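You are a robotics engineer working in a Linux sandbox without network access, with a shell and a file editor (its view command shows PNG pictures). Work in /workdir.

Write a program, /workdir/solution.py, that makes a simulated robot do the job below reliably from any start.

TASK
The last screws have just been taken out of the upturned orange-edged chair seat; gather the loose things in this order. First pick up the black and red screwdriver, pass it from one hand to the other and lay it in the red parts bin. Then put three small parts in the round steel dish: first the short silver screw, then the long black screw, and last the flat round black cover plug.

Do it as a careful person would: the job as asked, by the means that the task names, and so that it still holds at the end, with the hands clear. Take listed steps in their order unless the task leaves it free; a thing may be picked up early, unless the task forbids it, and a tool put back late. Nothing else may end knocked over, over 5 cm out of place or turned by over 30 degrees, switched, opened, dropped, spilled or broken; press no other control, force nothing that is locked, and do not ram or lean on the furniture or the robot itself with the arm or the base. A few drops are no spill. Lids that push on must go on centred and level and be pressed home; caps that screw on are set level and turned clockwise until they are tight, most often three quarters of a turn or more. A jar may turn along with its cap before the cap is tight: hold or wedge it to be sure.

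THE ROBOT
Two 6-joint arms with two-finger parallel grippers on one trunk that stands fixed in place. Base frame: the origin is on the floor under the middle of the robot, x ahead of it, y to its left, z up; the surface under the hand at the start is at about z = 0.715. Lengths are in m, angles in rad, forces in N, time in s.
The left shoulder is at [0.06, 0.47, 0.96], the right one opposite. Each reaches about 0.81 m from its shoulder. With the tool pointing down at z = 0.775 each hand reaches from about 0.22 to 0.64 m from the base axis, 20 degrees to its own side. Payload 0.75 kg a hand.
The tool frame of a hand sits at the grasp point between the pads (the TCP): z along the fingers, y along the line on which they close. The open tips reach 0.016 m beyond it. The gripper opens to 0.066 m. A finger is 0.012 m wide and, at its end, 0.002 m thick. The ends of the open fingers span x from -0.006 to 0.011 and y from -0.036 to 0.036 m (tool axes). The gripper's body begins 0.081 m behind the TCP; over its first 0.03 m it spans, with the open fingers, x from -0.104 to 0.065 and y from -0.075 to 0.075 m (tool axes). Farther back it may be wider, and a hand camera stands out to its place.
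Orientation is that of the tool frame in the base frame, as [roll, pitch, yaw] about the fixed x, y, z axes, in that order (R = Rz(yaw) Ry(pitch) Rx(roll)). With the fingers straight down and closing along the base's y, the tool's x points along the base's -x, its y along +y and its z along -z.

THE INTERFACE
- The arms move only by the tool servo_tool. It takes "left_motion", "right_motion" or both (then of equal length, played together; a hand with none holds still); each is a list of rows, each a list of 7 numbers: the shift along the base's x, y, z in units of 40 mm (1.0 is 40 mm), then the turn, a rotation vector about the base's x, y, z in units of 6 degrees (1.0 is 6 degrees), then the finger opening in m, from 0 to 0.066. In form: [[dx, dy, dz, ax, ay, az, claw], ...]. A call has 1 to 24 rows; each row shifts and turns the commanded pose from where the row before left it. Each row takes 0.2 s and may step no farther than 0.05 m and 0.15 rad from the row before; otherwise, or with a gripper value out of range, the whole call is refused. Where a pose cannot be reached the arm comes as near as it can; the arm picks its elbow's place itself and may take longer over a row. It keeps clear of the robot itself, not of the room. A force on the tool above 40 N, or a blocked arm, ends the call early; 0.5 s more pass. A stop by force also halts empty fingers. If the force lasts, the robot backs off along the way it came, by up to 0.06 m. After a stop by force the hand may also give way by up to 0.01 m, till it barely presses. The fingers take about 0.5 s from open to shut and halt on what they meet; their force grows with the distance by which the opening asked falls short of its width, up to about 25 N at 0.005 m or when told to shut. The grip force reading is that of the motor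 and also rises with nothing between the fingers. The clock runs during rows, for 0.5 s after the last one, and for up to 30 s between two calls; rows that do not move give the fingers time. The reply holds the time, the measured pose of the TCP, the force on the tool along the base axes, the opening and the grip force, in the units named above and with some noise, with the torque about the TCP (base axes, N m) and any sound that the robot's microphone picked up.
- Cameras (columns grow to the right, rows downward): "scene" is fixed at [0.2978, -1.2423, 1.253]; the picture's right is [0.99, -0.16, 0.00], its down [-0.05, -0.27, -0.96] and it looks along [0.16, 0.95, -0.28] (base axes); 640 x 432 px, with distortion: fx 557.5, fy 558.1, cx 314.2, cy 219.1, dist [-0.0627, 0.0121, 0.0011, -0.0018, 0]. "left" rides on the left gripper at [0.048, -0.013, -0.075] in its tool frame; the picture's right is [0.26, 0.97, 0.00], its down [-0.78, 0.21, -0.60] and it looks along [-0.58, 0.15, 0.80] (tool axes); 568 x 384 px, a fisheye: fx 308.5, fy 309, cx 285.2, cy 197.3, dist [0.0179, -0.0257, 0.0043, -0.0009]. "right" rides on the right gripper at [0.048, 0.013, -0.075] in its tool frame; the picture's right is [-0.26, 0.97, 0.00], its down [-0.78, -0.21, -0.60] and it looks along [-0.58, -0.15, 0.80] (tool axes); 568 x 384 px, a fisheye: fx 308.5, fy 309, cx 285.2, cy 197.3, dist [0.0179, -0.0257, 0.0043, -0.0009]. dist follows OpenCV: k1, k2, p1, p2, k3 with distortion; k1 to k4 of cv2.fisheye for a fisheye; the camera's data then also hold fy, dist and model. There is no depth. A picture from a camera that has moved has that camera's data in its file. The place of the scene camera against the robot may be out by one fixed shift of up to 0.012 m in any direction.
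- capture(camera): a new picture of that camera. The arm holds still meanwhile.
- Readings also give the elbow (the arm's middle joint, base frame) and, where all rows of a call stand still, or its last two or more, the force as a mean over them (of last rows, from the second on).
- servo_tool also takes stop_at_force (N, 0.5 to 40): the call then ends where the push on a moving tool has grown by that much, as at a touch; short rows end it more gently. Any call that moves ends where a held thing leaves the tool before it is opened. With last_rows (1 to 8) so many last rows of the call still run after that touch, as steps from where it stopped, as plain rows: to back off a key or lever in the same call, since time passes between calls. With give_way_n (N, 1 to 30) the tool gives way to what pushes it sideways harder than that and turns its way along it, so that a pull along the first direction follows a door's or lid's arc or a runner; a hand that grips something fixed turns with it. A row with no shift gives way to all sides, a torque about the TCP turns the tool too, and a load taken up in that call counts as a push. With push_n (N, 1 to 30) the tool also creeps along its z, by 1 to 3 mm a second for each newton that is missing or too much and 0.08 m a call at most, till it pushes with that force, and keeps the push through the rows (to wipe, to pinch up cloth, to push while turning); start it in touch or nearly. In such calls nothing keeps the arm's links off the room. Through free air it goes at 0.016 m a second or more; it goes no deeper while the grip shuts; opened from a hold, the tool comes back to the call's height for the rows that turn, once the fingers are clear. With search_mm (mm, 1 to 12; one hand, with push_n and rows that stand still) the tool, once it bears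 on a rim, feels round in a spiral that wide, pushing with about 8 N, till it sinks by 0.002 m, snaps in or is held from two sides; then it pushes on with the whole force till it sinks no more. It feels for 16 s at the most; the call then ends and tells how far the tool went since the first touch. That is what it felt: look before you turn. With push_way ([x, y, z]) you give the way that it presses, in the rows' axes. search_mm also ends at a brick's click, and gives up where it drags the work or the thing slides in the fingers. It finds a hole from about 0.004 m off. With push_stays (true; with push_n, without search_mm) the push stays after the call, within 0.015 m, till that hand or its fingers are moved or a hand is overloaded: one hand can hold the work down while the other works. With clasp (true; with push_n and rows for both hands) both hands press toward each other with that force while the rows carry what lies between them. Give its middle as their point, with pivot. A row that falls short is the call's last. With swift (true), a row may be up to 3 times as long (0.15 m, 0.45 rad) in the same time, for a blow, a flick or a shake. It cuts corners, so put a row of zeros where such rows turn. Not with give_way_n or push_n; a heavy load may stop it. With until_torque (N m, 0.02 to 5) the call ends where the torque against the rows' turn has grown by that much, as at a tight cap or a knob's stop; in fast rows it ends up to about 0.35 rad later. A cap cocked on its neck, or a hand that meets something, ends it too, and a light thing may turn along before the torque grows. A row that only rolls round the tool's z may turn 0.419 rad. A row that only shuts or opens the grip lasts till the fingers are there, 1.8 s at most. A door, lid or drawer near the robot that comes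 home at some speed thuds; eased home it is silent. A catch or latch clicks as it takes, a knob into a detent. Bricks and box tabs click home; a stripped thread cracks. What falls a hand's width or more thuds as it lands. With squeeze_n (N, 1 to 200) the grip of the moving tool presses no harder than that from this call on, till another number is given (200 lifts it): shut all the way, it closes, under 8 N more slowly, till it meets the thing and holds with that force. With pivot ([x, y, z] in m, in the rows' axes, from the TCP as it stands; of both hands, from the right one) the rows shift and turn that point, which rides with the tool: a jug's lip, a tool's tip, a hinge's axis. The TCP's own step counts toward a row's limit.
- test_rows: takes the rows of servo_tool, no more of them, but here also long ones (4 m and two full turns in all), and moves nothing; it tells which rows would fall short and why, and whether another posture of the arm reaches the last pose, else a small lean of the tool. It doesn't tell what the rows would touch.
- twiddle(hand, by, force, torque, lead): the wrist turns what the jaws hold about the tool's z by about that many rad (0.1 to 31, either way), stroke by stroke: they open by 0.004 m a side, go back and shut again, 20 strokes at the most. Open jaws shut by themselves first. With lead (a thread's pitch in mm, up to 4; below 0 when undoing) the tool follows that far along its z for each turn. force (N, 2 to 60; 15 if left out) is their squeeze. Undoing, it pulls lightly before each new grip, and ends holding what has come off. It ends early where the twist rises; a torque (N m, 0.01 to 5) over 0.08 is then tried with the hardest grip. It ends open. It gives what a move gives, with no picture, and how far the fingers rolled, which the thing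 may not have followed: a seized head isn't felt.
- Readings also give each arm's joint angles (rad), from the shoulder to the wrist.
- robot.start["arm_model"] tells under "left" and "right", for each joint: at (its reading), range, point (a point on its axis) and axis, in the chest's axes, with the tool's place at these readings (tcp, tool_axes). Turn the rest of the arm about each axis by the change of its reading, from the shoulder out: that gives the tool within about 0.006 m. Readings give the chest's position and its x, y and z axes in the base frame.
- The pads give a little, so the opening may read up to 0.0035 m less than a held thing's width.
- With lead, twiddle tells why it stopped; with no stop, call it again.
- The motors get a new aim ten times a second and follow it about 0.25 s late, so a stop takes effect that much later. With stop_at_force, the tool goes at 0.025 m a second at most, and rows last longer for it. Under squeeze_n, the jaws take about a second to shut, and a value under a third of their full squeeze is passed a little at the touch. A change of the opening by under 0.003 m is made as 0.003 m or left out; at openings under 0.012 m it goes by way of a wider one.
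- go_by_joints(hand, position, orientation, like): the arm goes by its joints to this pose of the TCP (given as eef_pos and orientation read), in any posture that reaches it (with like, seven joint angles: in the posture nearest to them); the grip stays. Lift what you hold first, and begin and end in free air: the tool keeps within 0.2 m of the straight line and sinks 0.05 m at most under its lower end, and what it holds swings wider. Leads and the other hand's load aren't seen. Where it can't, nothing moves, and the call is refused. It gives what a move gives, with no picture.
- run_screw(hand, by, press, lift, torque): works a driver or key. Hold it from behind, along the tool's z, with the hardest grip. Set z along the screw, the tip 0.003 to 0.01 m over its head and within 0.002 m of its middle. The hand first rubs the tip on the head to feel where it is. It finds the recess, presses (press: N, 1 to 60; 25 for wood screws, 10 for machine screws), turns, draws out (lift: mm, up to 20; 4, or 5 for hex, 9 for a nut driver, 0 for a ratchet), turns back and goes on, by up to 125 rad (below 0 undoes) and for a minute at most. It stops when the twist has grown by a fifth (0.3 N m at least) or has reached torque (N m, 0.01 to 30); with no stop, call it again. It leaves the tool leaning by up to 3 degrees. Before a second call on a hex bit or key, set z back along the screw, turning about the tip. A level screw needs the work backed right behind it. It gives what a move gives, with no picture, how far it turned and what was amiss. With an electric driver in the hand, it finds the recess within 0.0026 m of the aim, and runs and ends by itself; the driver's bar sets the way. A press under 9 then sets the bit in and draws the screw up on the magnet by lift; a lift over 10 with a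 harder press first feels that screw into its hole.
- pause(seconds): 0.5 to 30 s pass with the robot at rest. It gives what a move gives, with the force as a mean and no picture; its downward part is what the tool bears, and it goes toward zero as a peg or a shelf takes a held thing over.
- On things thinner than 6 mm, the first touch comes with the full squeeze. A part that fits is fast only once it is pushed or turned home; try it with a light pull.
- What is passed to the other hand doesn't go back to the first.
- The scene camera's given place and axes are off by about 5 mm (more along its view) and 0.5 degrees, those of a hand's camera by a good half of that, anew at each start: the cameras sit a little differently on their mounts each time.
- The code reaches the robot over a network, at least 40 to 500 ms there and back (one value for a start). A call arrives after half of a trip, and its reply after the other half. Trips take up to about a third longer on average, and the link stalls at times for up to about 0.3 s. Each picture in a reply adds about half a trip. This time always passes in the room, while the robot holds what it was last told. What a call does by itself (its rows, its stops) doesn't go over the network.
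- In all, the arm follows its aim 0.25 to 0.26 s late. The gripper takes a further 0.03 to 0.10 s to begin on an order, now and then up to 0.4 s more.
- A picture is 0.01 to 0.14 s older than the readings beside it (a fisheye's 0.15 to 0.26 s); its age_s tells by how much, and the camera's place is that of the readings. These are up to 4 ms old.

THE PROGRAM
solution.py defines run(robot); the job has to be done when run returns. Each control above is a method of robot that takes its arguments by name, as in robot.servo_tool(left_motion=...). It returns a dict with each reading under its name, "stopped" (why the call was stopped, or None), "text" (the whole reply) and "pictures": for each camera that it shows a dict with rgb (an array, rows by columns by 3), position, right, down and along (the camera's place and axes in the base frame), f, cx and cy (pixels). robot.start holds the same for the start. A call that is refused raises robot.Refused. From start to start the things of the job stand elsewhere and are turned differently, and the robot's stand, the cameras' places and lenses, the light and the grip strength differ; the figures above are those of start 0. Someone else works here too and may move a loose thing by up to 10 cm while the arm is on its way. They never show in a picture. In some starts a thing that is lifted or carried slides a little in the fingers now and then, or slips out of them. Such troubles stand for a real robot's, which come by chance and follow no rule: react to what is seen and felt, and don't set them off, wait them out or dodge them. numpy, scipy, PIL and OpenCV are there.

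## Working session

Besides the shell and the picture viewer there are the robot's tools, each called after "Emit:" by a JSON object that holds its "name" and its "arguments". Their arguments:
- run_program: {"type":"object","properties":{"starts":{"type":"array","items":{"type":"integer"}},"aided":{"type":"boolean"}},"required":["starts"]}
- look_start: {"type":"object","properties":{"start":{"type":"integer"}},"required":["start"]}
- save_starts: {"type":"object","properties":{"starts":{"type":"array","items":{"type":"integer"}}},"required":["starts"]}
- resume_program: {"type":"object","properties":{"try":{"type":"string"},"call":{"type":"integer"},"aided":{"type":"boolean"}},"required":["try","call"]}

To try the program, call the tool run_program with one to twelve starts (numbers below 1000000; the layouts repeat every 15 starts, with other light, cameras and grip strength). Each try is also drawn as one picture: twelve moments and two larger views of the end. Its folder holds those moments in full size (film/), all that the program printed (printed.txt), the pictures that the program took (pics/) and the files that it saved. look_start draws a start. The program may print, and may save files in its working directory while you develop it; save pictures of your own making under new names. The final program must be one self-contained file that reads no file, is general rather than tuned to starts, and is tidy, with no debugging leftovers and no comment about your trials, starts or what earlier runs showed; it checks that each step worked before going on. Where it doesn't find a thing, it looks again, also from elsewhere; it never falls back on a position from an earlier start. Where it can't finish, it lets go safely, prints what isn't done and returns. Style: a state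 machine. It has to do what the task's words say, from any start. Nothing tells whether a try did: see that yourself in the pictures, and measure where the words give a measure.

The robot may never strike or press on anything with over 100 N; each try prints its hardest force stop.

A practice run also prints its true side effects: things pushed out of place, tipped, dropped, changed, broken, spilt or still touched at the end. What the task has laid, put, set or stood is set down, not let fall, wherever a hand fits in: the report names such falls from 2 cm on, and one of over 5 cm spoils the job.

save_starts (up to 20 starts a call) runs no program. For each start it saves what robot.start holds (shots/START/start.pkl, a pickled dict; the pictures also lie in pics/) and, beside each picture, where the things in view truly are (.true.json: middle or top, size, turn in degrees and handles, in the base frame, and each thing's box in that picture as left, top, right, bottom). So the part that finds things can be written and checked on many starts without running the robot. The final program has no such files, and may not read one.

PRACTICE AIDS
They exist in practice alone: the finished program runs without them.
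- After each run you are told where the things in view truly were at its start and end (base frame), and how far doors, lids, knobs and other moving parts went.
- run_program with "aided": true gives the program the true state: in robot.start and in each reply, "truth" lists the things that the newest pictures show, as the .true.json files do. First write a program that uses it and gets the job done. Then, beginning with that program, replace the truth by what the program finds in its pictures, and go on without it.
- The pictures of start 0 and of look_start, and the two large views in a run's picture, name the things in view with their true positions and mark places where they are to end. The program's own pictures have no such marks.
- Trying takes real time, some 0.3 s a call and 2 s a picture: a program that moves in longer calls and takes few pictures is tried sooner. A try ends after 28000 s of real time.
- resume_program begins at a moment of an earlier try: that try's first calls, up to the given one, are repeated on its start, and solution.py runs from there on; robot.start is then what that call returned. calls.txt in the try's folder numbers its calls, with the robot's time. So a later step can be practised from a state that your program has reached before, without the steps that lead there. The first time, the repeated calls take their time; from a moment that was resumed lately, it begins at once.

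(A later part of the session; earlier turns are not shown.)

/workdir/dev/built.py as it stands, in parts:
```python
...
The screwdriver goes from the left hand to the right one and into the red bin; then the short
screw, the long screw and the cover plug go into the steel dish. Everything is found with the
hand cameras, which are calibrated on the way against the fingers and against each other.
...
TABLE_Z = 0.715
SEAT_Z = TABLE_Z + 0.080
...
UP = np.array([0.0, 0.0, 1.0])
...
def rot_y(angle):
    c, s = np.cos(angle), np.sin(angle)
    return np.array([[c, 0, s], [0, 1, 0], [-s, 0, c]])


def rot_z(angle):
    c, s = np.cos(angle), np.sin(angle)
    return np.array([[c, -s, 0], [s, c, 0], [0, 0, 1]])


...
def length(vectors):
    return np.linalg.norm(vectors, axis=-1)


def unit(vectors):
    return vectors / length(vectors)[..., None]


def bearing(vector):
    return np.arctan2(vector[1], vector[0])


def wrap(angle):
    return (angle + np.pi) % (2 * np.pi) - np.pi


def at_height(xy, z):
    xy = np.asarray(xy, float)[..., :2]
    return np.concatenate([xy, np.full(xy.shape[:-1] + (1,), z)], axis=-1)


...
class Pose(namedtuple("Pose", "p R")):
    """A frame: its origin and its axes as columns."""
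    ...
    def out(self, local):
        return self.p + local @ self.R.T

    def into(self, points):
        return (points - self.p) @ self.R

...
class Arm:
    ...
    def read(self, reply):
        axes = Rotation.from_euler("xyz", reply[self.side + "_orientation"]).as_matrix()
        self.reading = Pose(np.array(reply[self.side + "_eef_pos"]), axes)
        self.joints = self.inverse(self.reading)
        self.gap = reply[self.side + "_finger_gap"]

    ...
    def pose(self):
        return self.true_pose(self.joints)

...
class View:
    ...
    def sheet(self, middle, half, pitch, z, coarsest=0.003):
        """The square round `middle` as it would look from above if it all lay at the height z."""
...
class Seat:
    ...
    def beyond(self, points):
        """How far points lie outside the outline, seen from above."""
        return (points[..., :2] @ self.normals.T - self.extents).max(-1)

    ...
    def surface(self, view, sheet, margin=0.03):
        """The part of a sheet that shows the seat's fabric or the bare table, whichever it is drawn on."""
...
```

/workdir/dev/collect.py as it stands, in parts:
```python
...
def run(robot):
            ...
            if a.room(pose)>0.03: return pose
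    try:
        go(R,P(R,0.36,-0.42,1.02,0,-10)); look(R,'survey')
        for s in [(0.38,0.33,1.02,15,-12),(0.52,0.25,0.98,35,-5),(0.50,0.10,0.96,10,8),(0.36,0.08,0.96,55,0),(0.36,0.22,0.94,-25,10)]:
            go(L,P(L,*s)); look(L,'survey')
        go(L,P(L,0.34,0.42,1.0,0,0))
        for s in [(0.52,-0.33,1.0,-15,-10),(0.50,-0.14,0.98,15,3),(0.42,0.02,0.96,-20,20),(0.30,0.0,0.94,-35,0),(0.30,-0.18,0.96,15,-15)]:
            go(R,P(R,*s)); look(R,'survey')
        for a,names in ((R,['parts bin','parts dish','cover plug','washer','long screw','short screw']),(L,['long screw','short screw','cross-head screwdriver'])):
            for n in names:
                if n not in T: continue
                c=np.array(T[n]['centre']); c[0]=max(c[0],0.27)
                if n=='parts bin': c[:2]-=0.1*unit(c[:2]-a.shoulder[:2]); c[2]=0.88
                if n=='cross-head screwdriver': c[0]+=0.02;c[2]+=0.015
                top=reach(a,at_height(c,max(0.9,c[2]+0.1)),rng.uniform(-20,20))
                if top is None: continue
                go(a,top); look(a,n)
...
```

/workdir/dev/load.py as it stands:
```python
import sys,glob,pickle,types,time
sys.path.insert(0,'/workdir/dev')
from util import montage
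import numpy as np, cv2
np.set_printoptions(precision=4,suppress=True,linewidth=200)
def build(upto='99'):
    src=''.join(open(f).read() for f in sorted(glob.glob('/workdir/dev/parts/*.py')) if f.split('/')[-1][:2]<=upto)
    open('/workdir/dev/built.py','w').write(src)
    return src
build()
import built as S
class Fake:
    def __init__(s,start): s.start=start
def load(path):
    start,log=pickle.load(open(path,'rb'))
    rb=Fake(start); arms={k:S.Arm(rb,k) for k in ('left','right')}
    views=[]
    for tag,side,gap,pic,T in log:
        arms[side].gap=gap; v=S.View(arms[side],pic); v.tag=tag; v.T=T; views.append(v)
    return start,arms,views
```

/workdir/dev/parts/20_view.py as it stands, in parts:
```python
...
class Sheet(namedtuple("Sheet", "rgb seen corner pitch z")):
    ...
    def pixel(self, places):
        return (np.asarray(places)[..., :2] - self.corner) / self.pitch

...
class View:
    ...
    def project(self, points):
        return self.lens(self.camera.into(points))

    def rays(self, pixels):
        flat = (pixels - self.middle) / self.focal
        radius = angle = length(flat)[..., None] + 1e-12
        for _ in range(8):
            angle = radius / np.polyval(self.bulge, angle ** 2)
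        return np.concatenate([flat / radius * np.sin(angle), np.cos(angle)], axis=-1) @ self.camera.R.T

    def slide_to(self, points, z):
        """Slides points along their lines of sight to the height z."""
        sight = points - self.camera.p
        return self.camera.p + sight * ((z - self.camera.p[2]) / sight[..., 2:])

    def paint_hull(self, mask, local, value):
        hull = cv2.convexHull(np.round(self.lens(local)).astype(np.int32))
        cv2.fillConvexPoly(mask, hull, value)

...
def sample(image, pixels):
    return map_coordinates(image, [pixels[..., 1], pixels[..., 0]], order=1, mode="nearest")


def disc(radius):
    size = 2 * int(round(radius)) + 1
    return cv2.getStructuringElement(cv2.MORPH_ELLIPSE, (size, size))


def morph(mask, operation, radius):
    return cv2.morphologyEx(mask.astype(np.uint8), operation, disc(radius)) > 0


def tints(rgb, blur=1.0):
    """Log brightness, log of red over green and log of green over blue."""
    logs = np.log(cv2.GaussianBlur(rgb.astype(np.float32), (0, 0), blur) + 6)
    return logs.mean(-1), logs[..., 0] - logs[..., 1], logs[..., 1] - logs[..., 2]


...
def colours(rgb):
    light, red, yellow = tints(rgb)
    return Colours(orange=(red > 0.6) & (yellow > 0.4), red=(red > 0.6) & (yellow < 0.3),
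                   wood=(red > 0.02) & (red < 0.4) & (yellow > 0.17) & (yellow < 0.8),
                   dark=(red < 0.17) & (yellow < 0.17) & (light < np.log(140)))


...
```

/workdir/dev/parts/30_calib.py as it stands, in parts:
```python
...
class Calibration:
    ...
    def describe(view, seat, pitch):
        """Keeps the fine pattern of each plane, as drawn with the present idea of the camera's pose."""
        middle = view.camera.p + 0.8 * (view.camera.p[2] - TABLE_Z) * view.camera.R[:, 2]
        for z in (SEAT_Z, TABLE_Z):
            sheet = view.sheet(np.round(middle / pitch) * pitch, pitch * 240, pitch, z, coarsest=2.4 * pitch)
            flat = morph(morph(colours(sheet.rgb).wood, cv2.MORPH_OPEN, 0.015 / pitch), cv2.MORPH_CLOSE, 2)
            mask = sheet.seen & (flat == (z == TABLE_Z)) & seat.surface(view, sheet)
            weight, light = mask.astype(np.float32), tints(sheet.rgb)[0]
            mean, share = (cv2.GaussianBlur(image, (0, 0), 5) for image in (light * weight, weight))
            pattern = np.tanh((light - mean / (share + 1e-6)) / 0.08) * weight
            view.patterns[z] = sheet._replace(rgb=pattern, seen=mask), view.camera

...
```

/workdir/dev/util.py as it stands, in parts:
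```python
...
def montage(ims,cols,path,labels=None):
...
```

View /workdir/dev/m.png

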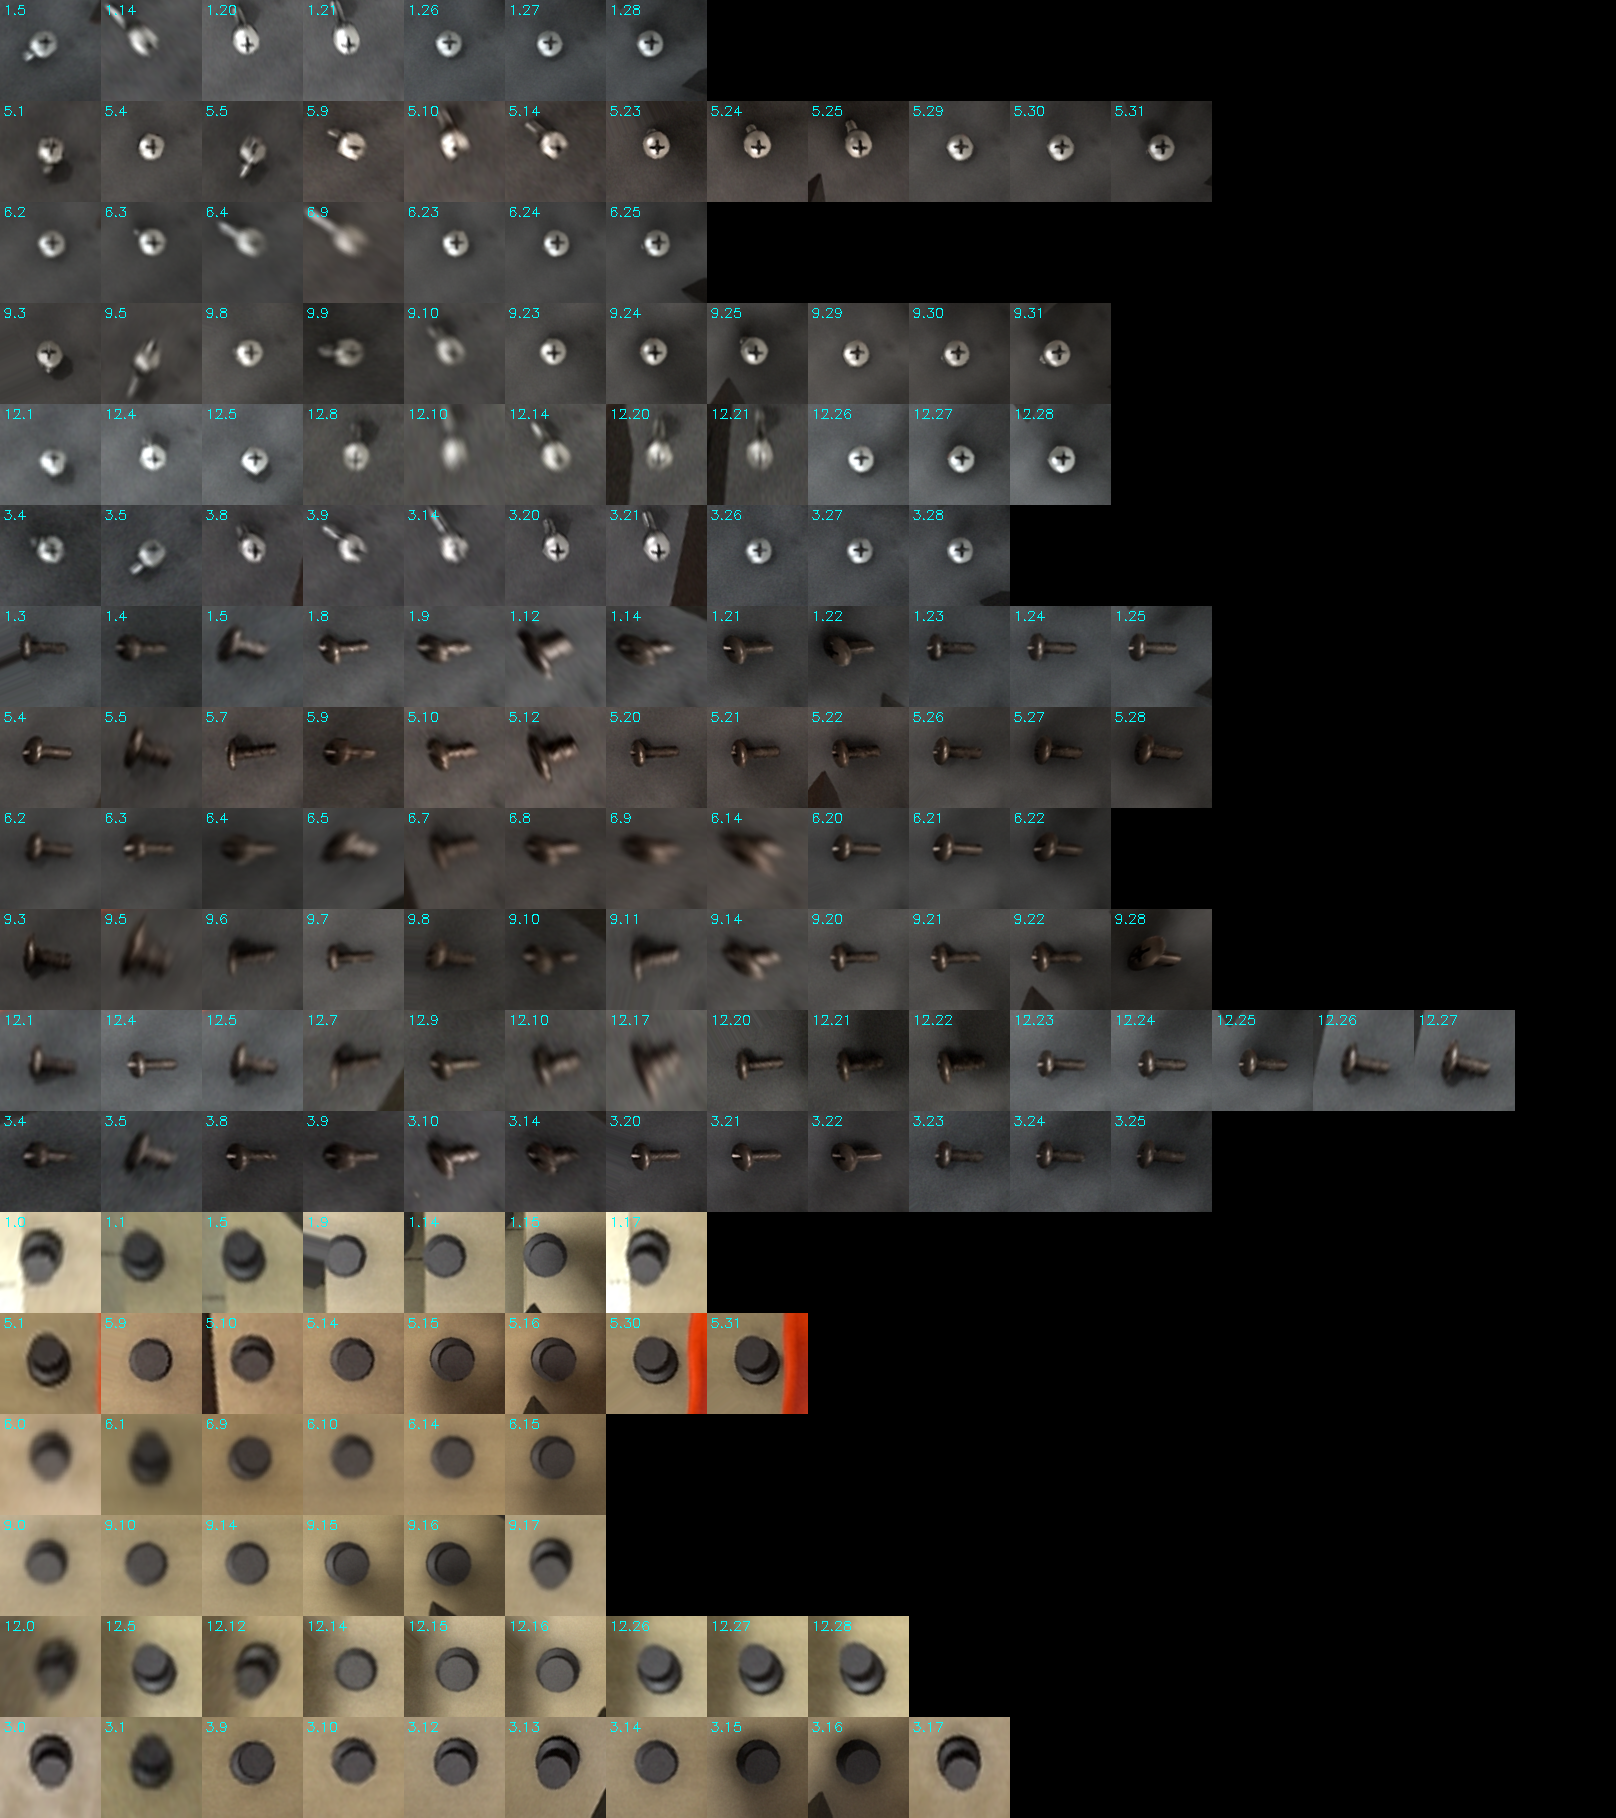

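```bash
cd /workdir/dev && cat > t7.py <<'EOF'
from load import *
ims=[];lab=[];ims2=[];lab2=[]
for s in (1,5,6,9,12,3):
    start,arms,views,seat=pickle.load(open('/workdir/dev/cal_%s.pkl'%s,'rb'))
    n=0
    for k,v in enumerate(views):
        if v.tag.startswith('cross') and n<2:
            T=v.T[v.tag]; c=np.array(T['centre']); n+=1
            sh=v.sheet(c,0.14,0.0004,0.809,0.004)
            M=cv2.getRotationMatrix2D((350,350),T['yaw'],1); im=cv2.warpAffine(sh.rgb,M,(701,701))[280:420]
            im=(im*1.4).clip(0,255).astype(np.uint8)
            for x in range(0,701,25): im[-6:,x]=255
            ims.append(im); lab.append(f'{s}.{k}')
    row=[]
    for k,v in enumerate(views):
        if 'parts dish' not in v.T: continue
        sh=v.sheet(v.T['parts dish']['centre'],0.087,0.001,0.738,0.004)
        if sh.seen.mean()>0.5: row.append((sh.rgb,f'{s}.{k}'))
    row=row[:8]; ims2+=[r[0] for r in row]; lab2+=[r[1] for r in row]
print(T)
montage(ims,2,'/workdir/dev/m.png',lab); montage(ims2,8,'/workdir/dev/z.png',lab2)
a,b=cv2.imread('m.png'),cv2.imread('z.png'); w=min(a.shape[1],b.shape[1]); cv2.imwrite('m.png',np.vstack([a[:,:w],b[:,:w]]))
EOF
python t7.py
```

```text
{'name': 'cross-head screwdriver', 'centre': [0.616, 0.212, 0.808], 'size': [0.234, 0.033, 0.033], 'yaw': -172.0, 'tilt': 3, 'foot_top_z': [0.785, 0.83]}
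```

View /workdir/dev/m.png

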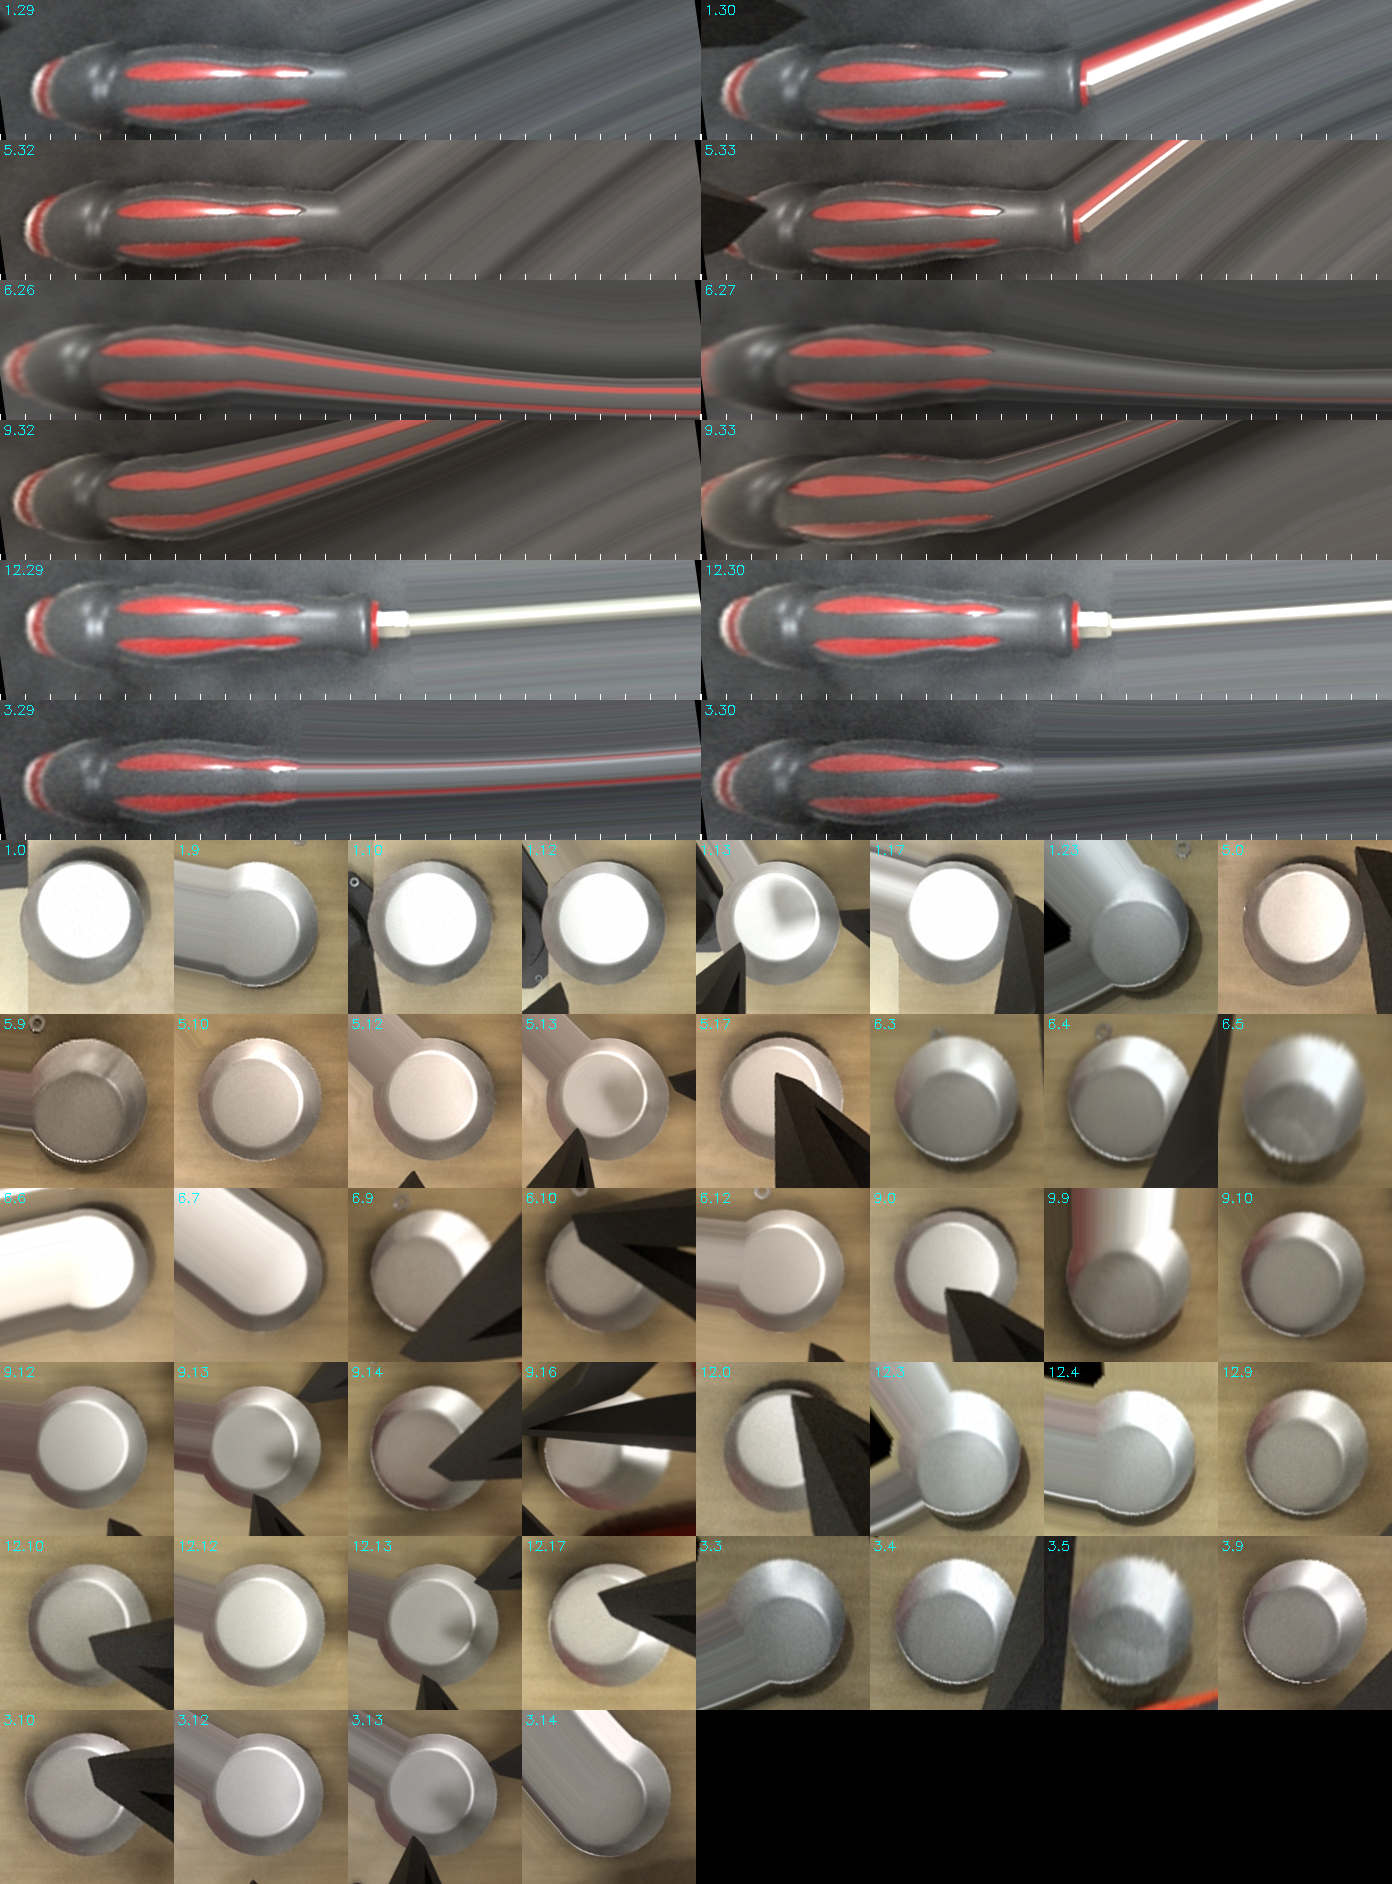

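```bash
cd /workdir/dev && cat > parts/40_things.py <<'EOF'


# ---------------------------------------------------------------- the dish and the bin

def polish(score, start, steps):
    """The parameters near `start` with the highest score."""
    simplex = start + np.vstack([np.zeros(len(steps)), np.diag(steps)])
    return minimize(lambda values: -score(values), start, method="Nelder-Mead",
                    options={"initial_simplex": simplex, "xatol": 3e-4, "fatol": 1.0, "maxfev": 250}).x


class Dish(namedtuple("Dish", "place score")):
    name = "steel dish"
    RIM, FLOOR, TOP, FLOOR_Z = 0.061, 0.045, TABLE_Z + 0.023, TABLE_Z + 0.002

    @classmethod
    def sightings(cls, view, seat):
        """A disc of the dish's size that is less yellow than the wood round it."""
        sheet = view.sheet(view.target(TABLE_Z), 0.36, 0.0015, cls.TOP, coarsest=0.004)
        seen, kinds = sheet.seen & seat.surface(view, sheet, 0.0), colours(sheet.rgb)
        if (seen & kinds.wood).sum() < 1000:
            return []
        light, red, yellow = tints(sheet.rgb)
        wood_light, wood_yellow = (np.median(tint[seen & kinds.wood]) for tint in (light, yellow))
        grey = np.clip((wood_yellow - 0.11 - yellow) / 0.06, -1, 1) * (seen & (red < 0.6))
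        steel = np.where(light < wood_light - 0.8, np.minimum(grey, 0), grey)
        radius = length(np.dstack(np.mgrid[-50:51, -50:51])) * sheet.pitch
        inside, around = radius < cls.RIM, (radius > cls.RIM) & (radius < cls.RIM + 0.012)
        scores = cv2.filter2D(steel, -1, inside / inside.sum()) - cv2.filter2D(grey, -1, around / around.sum())
        _, best, _, spot = cv2.minMaxLoc(scores)
        return [cls(at_height(sheet.place(spot), cls.FLOOR_Z), best / 2)] if best > 1.2 else []

    def distance(self, points):
        """Distance to the sloping wall."""
        offset = np.c_[length((points - self.place)[:, :2]) - self.FLOOR, points[:, 2] - self.FLOOR_Z]
        wall = np.array([self.RIM - self.FLOOR, self.TOP - self.FLOOR_Z])
        return length(offset - np.clip(offset @ wall / (wall @ wall), 0, 1)[:, None] * wall)


class Bin(namedtuple("Bin", "frame score")):
    name = "parts bin"
    HALF, HEIGHT, FLOOR_Z = np.array([0.075, 0.1175]), 0.125, TABLE_Z + 0.003
    # Opposite corners of the two sides, the back, the low front and the ledge inside the back.
    WALLS = np.array([[(-0.075, -0.1175, 0), (-0.070, 0.1175, 0.125)], [(0.070, -0.1175, 0), (0.075, 0.1175, 0.125)],
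                      [(-0.075, 0.113, 0), (0.075, 0.1175, 0.125)], [(-0.075, -0.1175, 0), (0.075, -0.110, 0.068)],
                      [(-0.075, 0.102, 0.105), (0.075, 0.1175, 0.125)]])
    CORNERS = np.array([list(itertools.product(*wall.T)) for wall in WALLS[:4]]
                       + [list(itertools.product((-0.075, 0.075), (-0.1175, 0.1175), (0, 0.003)))])

    @property
    def place(self):
        return self.frame.p

    @classmethod
    def find(cls, views, seat):
        """Fits the bin's outline to the red in all these views at once."""
        maps, spots = [], []
        for view in views:
            kinds, clear = colours(view.rgb), view.clear() > 0
            rows, columns = np.nonzero(morph(kinds.red & clear, cv2.MORPH_OPEN, 6)[::4, ::4])
            places = view.slide_to(view.camera.p + view.rays(4.0 * np.c_[columns, rows]), TABLE_Z + 0.06)
            places = places[(seat.beyond(places) > 0) & (length(places - view.camera.p) < 0.7)]
            if len(places) > 60:
                spots.append(places)
                maps.append((view, ((2.0 * kinds.red - 1) * (clear & ~kinds.orange))[::2, ::2].copy()))
        if not maps:
            return None
        pairs = np.array(list(itertools.combinations(range(8), 2)))
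        edges = np.concatenate(np.linspace(cls.CORNERS[:, pairs[:, 0]], cls.CORNERS[:, pairs[:, 1]], 5), axis=1)

        def frame(values):
            return Pose(at_height(values, TABLE_Z), rot_z(values[2]))

        def score(values):
            total = 0.0
            for view, evidence in maps:
                mask = np.zeros(evidence.shape, np.uint8)
                for pixels in view.project(frame(values).out(edges)):
                    cv2.fillConvexPoly(mask, cv2.convexHull((pixels * 8).astype(np.int32)), 1, shift=4)
                total += evidence[mask > 0].sum()
            return total

        middle = np.median(np.vstack(spots), axis=0)[:2]
        best = max((polish(score, np.r_[middle, yaw], (0.03, 0.03, 0.3)) for yaw in np.arange(4) * np.pi / 4),
                   key=score)
        best = max((polish(score, best + [0, 0, yaw], (0.01, 0.01, 0.1)) for yaw in np.arange(4) * np.pi / 2),
                   key=score)
        share = score(best) / sum((evidence > 0).sum() for _, evidence in maps)
        return cls(frame(best), share) if share > 0.55 else None

    def distance(self, points):
        offset = np.abs(self.frame.into(points)[:, None] - self.WALLS.mean(1)) - np.ptp(self.WALLS, axis=1) / 2
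        return length(np.maximum(offset, 0)).min(1)

    def within(self, points):
        """How far points lie inside the walls, seen from above."""
        return (self.HALF - 0.005 - np.abs(self.frame.into(points)[..., :2])).min(-1)


# ---------------------------------------------------------------- the screwdriver

class Driver(namedtuple("Driver", "butt axis score")):
    name = "screwdriver"
    LENGTH, HANDLE, BALANCE, BUTT_HEIGHT, DIP = 0.234, 0.128, 0.08, 0.017, 0.06
    STATIONS = np.array([0.016, 0.036, 0.056, 0.076, 0.096, 0.118, 0.136, 0.15, 0.165, 0.18, 0.195, 0.213, 0.231])
    RADII = np.array([0.0165, 0.0155, 0.0155, 0.014, 0.012, 0.012, 0.005, *[0.003] * 6])

    def at(self, station):
        return self.butt + np.multiply.outer(station, self.axis)

    @property
    def place(self):
        return self.at(self.LENGTH / 2)

    def carried(self, pose):
        return self._replace(butt=pose.out(self.butt), axis=pose.R @ self.axis)

    def spheres(self):
        return np.c_[self.at(self.STATIONS), self.RADII]

    @classmethod
    def lying(cls, x, y, heading, ground):
        """At rest, with the middle of its red inlays at x, y."""
        axis = (rot_z(heading) @ rot_y(cls.DIP))[:, 0]
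        return cls(at_height([x, y] - 0.067 * axis[:2], ground + cls.BUTT_HEIGHT), axis, 0.0)

    @staticmethod
    def evidence(view):
        light, red, yellow = tints(view.rgb, 0.8)
        return np.clip((red - 1.5 * np.maximum(yellow, 0) - 0.1) / 0.3, 0, 1), light - 2 * yellow, view.clear()

    def likeness(self, view, evidence):
        """How well the red inlays and the bright shaft show where this pose puts them, each up to 1."""
        redness, shine, clear = evidence
        across = unit(np.cross(self.axis, view.camera.p - self.butt))
        facing = np.cross(across, self.axis)

        def probe(image, stations, sideways, lift):
            pixels = view.project(self.at(stations)[:, None] + np.outer(sideways, across) + np.outer(lift, facing))
            return sample(image, pixels), sample(clear, pixels)

        def red_in(stations, sideways, lift=0.0):
            values, seen = probe(redness, stations, sideways, lift)
            return (values * seen).sum() / (seen.sum() + 0.1 * seen.size)

        sine, cosine = np.sin(np.linspace(-1.1, 1.1, 13)), np.cos(np.linspace(-1.1, 1.1, 13))
        inlays = (2.0 * red_in(np.linspace(0.034, 0.100, 24), 0.014 * sine, 0.014 * cosine)
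                  - red_in(np.r_[0.018:0.031:5j, 0.104:0.118:5j], 0.012 * sine, 0.012 * cosine)
                  - 2.0 * red_in(np.linspace(0.02, 0.12, 20), [-0.023, -0.018, 0.018, 0.023])
                  + 0.2 * red_in(np.linspace(0.1255, 0.1285, 3), 0.008 * sine, 0.008 * cosine))
        values, seen = probe(shine, np.linspace(0.131, 0.219, 30), [-0.008, -0.001, 0.001, 0.008], 0.0)
        ridge = np.tanh((values[:, 1:3].mean(1) - values[:, [0, 3]].max(1)) / 0.5)
        seen = seen.all(1)
        return np.array([inlays, np.maximum(ridge, -0.1) @ seen / (seen.sum() + 5)])

    @classmethod
    def sightings(cls, view, seat):
        found, evidence = [], cls.evidence(view)
        for ground in (SEAT_Z, TABLE_Z):
            sheet = view.sheet(view.target(ground), 0.33, 0.0015, ground + 0.025)
            _, red, yellow = tints(sheet.rgb, 0.6)
            inlays = (red - 1.5 * np.maximum(yellow, 0) > 0.25) & sheet.seen & seat.surface(view, sheet, 0.005)
            _, _, stats, middles = cv2.connectedComponentsWithStats(morph(inlays, cv2.MORPH_CLOSE, 5).astype(np.uint8))
            areas = stats[:, cv2.CC_STAT_AREA] * sheet.pitch ** 2

            def score(values):
                return cls.lying(*values, ground).likeness(view, evidence).sum()

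            for x, y, _ in sheet.place(middles[(areas > 250e-6) & (areas < 4000e-6)]):
                guesses = sorted(([x, y, heading] for heading in np.radians(np.arange(0, 360, 1.5))), key=score)
                best = max((polish(score, np.array(guess), (0.004, 0.004, 0.02)) for guess in guesses[-2:]), key=score)
                driver = cls.lying(*best, ground)
                likeness = driver.likeness(view, evidence)
                if likeness.min() > 0.25 and seat.ground(driver.at(cls.BALANCE)) == ground:
                    found.append(driver._replace(score=likeness.mean()))
        return found


# ---------------------------------------------------------------- the small parts

Sighting = namedtuple("Sighting", "place axis ground score")


class Part(namedtuple("Part", "name finish head thick shank long")):
    """A round head (radius, thickness) with a shank (radius) that ends `long` from the head's top.

    Its place is the middle of the head, and its axis points from there along the shank.
    """

    def postures(self):
        """The ways it can rest: the height of its place, and its axis."""
        yield self.thick / 2, UP
        yield self.long - self.thick / 2, -UP
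        if self.long > 2 * self.head:
            dip = np.arctan2(self.head - self.shank, self.long - self.thick)
            for heading in np.radians(np.arange(0, 360, 10)):
                yield self.head * np.cos(dip), (rot_z(heading) @ rot_y(dip))[:, 0]

    def silhouette(self, view, sheet, place, axis, half):
        across = unit(np.cross(axis, [0.6, 0.0, 0.8] if abs(axis[2]) > 0.9 else UP))
        angles = np.linspace(0, 2 * np.pi, 20, endpoint=False)
        ring = np.outer(np.cos(angles), across) + np.outer(np.sin(angles), np.cross(axis, across))
        mask = np.zeros((2 * half + 1,) * 2, np.uint8)
        for radius, end in ((self.head, self.thick / 2), (self.shank, self.long - self.thick / 2)):
            points = np.vstack([place + radius * ring + along * axis for along in (-self.thick / 4, end)])
            pixels = sheet.pixel(view.slide_to(points, sheet.z)) - sheet.pixel(view.slide_to(place, sheet.z))
            cv2.fillConvexPoly(mask, cv2.convexHull(((pixels + half) * 16).astype(np.int32)), 1, shift=4)
        return mask.astype(np.float32)

    def evidence(self, sheet, ground):
        """How much each pixel looks like this part rather than like the ground round it, from 0 to 1."""
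        small = cv2.medianBlur(cv2.resize(sheet.rgb, None, fx=0.25, fy=0.25, interpolation=cv2.INTER_AREA), 21)
        light, red, yellow = np.subtract(tints(sheet.rgb, 0.7), tints(cv2.resize(small, sheet.seen.shape), 0.7))
        warm = red + yellow
        if ground == SEAT_Z:
            tan = morph((warm > 0.25) & (light > 0.55), cv2.MORPH_OPEN, 2)
            likeness = {"silver": np.minimum((light - 0.15) / 0.25, (0.25 - warm) / 0.1),
                        "bronzed": np.maximum((warm - 0.04) / 0.1, (-light - 0.2) / 0.35),
                        "black": (np.abs(light) - 0.05) / 0.12}[self.finish] * ~morph(tan, cv2.MORPH_DILATE, 6)
        else:
            likeness = {"silver": np.minimum((-yellow - 0.06) / 0.1, (light + 0.7) / 0.2),
                        "bronzed": (-light - 0.2) / 0.25,
                        "black": np.minimum((-yellow - 0.08) / 0.12, (-light + 0.02) / 0.12)}[self.finish]
        return (np.clip(likeness, 0, 1) * sheet.seen).astype(np.float32), np.dstack([light, red, yellow])

    def sightings(self, view, seat):
        found, half, reach = [], 42, 20
        for ground in (SEAT_Z, TABLE_Z):
            sheet = view.sheet(view.target(ground), 0.26, 0.0007, ground + 0.006, coarsest=0.0016)
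            evidence, tint = self.evidence(sheet, ground)
            usable = morph(sheet.seen, cv2.MORPH_ERODE, 10) & seat.surface(view, sheet, 0.022 * (ground == SEAT_Z))
            blobs = morph(morph(evidence > 0.5, cv2.MORPH_CLOSE, 2), cv2.MORPH_OPEN, 2)
            _, _, stats, middles = cv2.connectedComponentsWithStats(blobs.astype(np.uint8))
            sizes = stats[:, cv2.CC_STAT_AREA] * sheet.pitch ** 2 / (np.pi * self.head ** 2)
            for middle in middles[(sizes > 0.35) & (sizes < 3.0)].round():
                if not usable[int(middle[1]), int(middle[0])]:
                    continue
                window = cv2.getRectSubPix(evidence, (2 * (half + reach) + 1,) * 2, tuple(middle))
                mass = (window * np.pad(disc(34), half + reach - 34)).sum()
                fits = []
                for height, axis in self.postures():
                    mask = self.silhouette(view, sheet, view.slide_to(sheet.place(middle), ground + height), axis, half)
                    _, shared, _, spot = cv2.minMaxLoc(
                        cv2.matchTemplate(window, cv2.GaussianBlur(mask, (0, 0), 1), cv2.TM_CCORR))
                    place = view.slide_to(sheet.place(middle + spot - reach), ground + height)
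                    fits.append(Sighting(place, axis, ground, 2 * shared / (mask.sum() + max(mass, shared))))
                found.append(max(fits, key=lambda fit: fit.score))
                DBG.append((found[-1], cv2.getRectSubPix(sheet.rgb,(85,85),tuple(middle)), window[20:-20,20:-20], (cv2.getRectSubPix(tint,(35,35),tuple(middle))*window[45:-45,45:-45,None]).sum((0,1))/window[45:-45,45:-45].sum()))
        return [fit for fit in found if fit.score > 0.6]

DBG=[]
SHORT_SCREW = Part("short silver screw", "silver", head=0.007, thick=0.004, shank=0.003, long=0.016)
LONG_SCREW = Part("long black screw", "bronzed", head=0.007, thick=0.004, shank=0.003, long=0.024)
PLUG = Part("cover plug", "black", head=0.011, thick=0.0025, shank=0.008, long=0.009)
EOF
python - <<'EOF'
p='/workdir/dev/parts/20_view.py'; s=open(p).read()
s=s.replace('''    def paint_hull''','''    def target(self, z):
        """The middle of what this view shows well of a level plane."""
        return at_height(self.camera.p + 0.8 * (self.camera.p[2] - z) * self.camera.R[:, 2], z)

    def paint_hull''')
open(p,'w').write(s)
p='/workdir/dev/parts/30_calib.py'; s=open(p).read()
s=s.replace("        middle = view.camera.p + 0.8 * (view.camera.p[2] - TABLE_Z) * view.camera.R[:, 2]\n","").replace("np.round(middle / pitch)","np.round(view.target(z) / pitch)")
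open(p,'w').write(s)
EOF
cat > t8.py <<'EOF'
from load import *
np.set_printoptions(precision=1)
for s in (1,5,6,9,12,3):
    start,arms,views,seat=pickle.load(open('/workdir/dev/cal_%s.pkl'%s,'rb'))
    T=views[-1].T
    for nm,vs in (('survey',views[:11]),('one',[v for v in views if v.tag=='parts bin'])):
        t=time.time(); b=S.Bin.find(vs,seat)
        print(s,'bin',nm,b and ((b.place-T['parts bin']['centre'])[:2]*1000,round(np.degrees(S.wrap(S.bearing(b.frame.R[:,0])-np.radians(T['parts bin']['yaw']))),1),round(b.score,2)),round(time.time()-t,1))
    t=time.time()
    print('  dish',' '.join(f"{k}:{(d.place-v.T['parts dish']['centre'])[:2]*1000}{d.score:.2f}" for k,v in enumerate(views) for d in S.Dish.sightings(v,seat)),round((time.time()-t)/len(views),2))
    t=time.time(); D=T['cross-head screwdriver']
    print('  drv',' '.join(f"{k}:{(d.place-D['centre'])[:2]*1000}{np.degrees(S.wrap(S.bearing(d.axis)-np.radians(D['yaw']))):.0f},{d.score:.2f}" for k,v in enumerate(views) for d in S.Driver.sightings(v,seat)),round((time.time()-t)/len(views),2))
EOF
python t8.py
```

```text
1 bin survey (array([ 5.7, -9. ]), np.float64(0.0), np.float64(0.86)) 0.8
1 bin one (array([-8.4, -8.4]), np.float64(1.2), np.float64(0.96)) 0.1
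  dish 9:[-1.8 -3.2]0.63 13:[-2.8 -4.5]0.61 0.08
  drv 1:[ 0.8 -6. ]-1,0.87 2:[-0.9 -3.2]-0,0.84 3:[ 0.1 -2.2]-1,0.79 4:[11.3  7. ]-171,0.45 5:[ 2.5 -5.2]-1,0.84 23:[23.5 10.8]-171,0.36 23:[ 1.8 -1.8]-2,0.76 31:[ 5.  -5.1]-2,0.49 0.42
5 bin survey (array([ 6.2, -8.8]), np.float64(0.8), np.float64(0.88)) 0.9
5 bin one (array([-0.1, -4. ]), np.float64(-0.1), np.float64(0.95)) 0.1
  dish 9:[-1.  -1.9]0.77 10:[-0.8 -1.9]0.82 12:[ 1.7 -1.9]0.65 13:[ 0.2 -2.8]0.62 0.08
  drv 3:[ 2.9 -3.3]-2,0.70 3:[ 49.5 129.6]-14,0.30 4:[19.9  5.8]-174,0.31 4:[ 4.5 -1.7]-1,0.85 8:[23.8 10.5]-171,0.36 8:[ 4.1 -0.4]-2,0.74 9:[24.6  9.9]-171,0.43 20:[25.  16.1]-164,0.30 20:[5.3 2. ]-2,0.78 22:[-35.6  -0.8]1,0.59 23:[ 4.9 -0.9]-2,0.79 33:[ 97.7 135.5]-20,0.30 34:[ 6.4 -4.3]-0,0.45 0.35
6 bin survey (array([11.8, -7.4]), np.float64(-1.9), np.float64(0.83)) 0.9
6 bin one (array([-7.6, -4.2]), np.float64(-0.4), np.float64(0.97)) 0.1
  dish 3:[-0.8 -0.5]0.78 4:[-3.3 -2.8]0.68 5:[-2.5  1.8]0.76 12:[ 1.5 -4.3]0.69 13:[ 0.6 -4.7]0.67 20:[ 3.3 -5.6]0.67 21:[ 4.5 -2.3]0.65 0.07
  drv 1:[ 5.6 -6.8]-1,0.86 2:[ 4.4 -5.7]-1,0.87 3:[-37.4 -12.1]-5,0.51 13:[  48.  -512.2]158,0.54 26:[212.4  -5.4]-87,0.33 0.41
9 bin survey (array([ 5.2, -6.9]), np.float64(0.4), np.float64(0.9)) 0.7
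9 bin one (array([ 5.9, -3.7]), np.float64(-0.2), np.float64(0.91)) 0.1
  dish 9:[-3.9  3.3]0.61 10:[-3.2 -1.1]0.88 12:[ 0.6 -3.1]0.71 13:[-0.8 -2.4]0.67 14:[-5.3 -0.1]0.66 0.06
  drv 3:[ 1.5 -1.5]-1,0.80 4:[-247.9  -34. ]84,0.30 4:[ 4.1 -0.4]-1,0.89 7:[1.3 2.5]-3,0.72 8:[4.5 1.3]-0,0.84 9:[-250.9  -43.7]84,0.34 9:[26.5  9.1]-176,0.33 20:[25.1 19.2]-165,0.29 20:[3.8 3. ]-3,0.77 21:[30.  23.8]-161,0.29 22:[ 6.2 13.5]-139,0.31 23:[4.4 2.3]-1,0.73 24:[ 3.9 -1.5]-5,0.66 29:[ -26.5 -257.3]132,0.37 34:[100.8  13.3]-180,0.29 0.33
12 bin survey (array([10.9,  1.6]), np.float64(0.1), np.float64(0.85)) 0.8
12 bin one (array([7.5, 5.3]), np.float64(1.2), np.float64(0.88)) 0.1
  dish 3:[4.7 6. ]0.67 9:[0.8 2.3]0.86 10:[0.5 1.1]0.72 12:[3.5 1.7]0.73 13:[3.3 0.6]0.69 17:[-1.3  1.3]0.66 0.05
  drv 1:[2.9 1.2]-1,0.87 2:[0.9 3.9]0,0.83 3:[2.3 2.2]-6,0.63 5:[4.4 2.4]-0,0.87 26:[5.4 2. ]-1,0.88 29:[0.7 3.6]-1,0.62 30:[1.4 3.2]-1,0.64 31:[0.7 3. ]-1,0.64 0.29
3 bin survey (array([ 9.3, -6. ]), np.float64(0.9), np.float64(0.88)) 0.7
3 bin one (array([8.7, 1.3]), np.float64(-0.4), np.float64(0.89)) 0.1
  dish 3:[ 3.7 -5.8]0.69 4:[-0.8 -1.8]0.75 9:[-1.4 -2.2]0.85 10:[-3.2 -3.3]0.67 12:[ 2.7 -2.2]0.71 13:[ 1.2 -2.9]0.66 0.05
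  drv 1:[-180.7  -36.3]-176,0.35 1:[ 3.5 -4.4]-1,0.83 2:[ 2.  -3.2]-1,0.84 4:[21.1  8.6]-173,0.35 4:[5.7 0.4]-0,0.79 8:[20.7 11.8]-167,0.40 20:[14. 14.]-164,0.40 21:[19.4 19.2]-161,0.36 29:[ 39.3 130.1]-16,0.35 0.36
```

```bash
cd /workdir/dev && cat > t9.py <<'EOF'
from load import *
ims=[];lab=[]
for s,ks in ((1,(0,10,12,13)),(5,(0,12)),(6,(9,12)),(9,(9,12)),(3,(12,13))):
    start,arms,views,seat=pickle.load(open('/workdir/dev/cal_%s.pkl'%s,'rb'))
    for k in ks:
        v=views[k]; sh=v.sheet(v.T['parts dish']['centre'],0.13,0.001,0.738,0.004)
        l,r,y=S.tints(sh.rgb)
        im=cv2.applyColorMap(((y+0.1)*400).clip(0,255).astype(np.uint8),cv2.COLORMAP_TURBO)[...,::-1]*sh.seen[...,None]
        ims.append(im); lab.append(f'{s}.{k} {y[130,130]:.2f} {np.median(y[sh.seen&S.colours(sh.rgb).wood]):.2f}')
for s in (6,3):
    start,arms,views,seat=pickle.load(open('/workdir/dev/cal_%s.pkl'%s,'rb'))
    for k in (6,7,11):
        v=views[k]; c=S.colours(v.rgb); im=v.rgb.copy(); im[c.red]=(0,0,255); im[c.orange]=(0,255,0); ims.append(cv2.resize(im,(261,176))); lab.append(k)
montage(ims,6,'/workdir/dev/m.png',lab)
EOF
python t9.py
```

```text
(no output)
```

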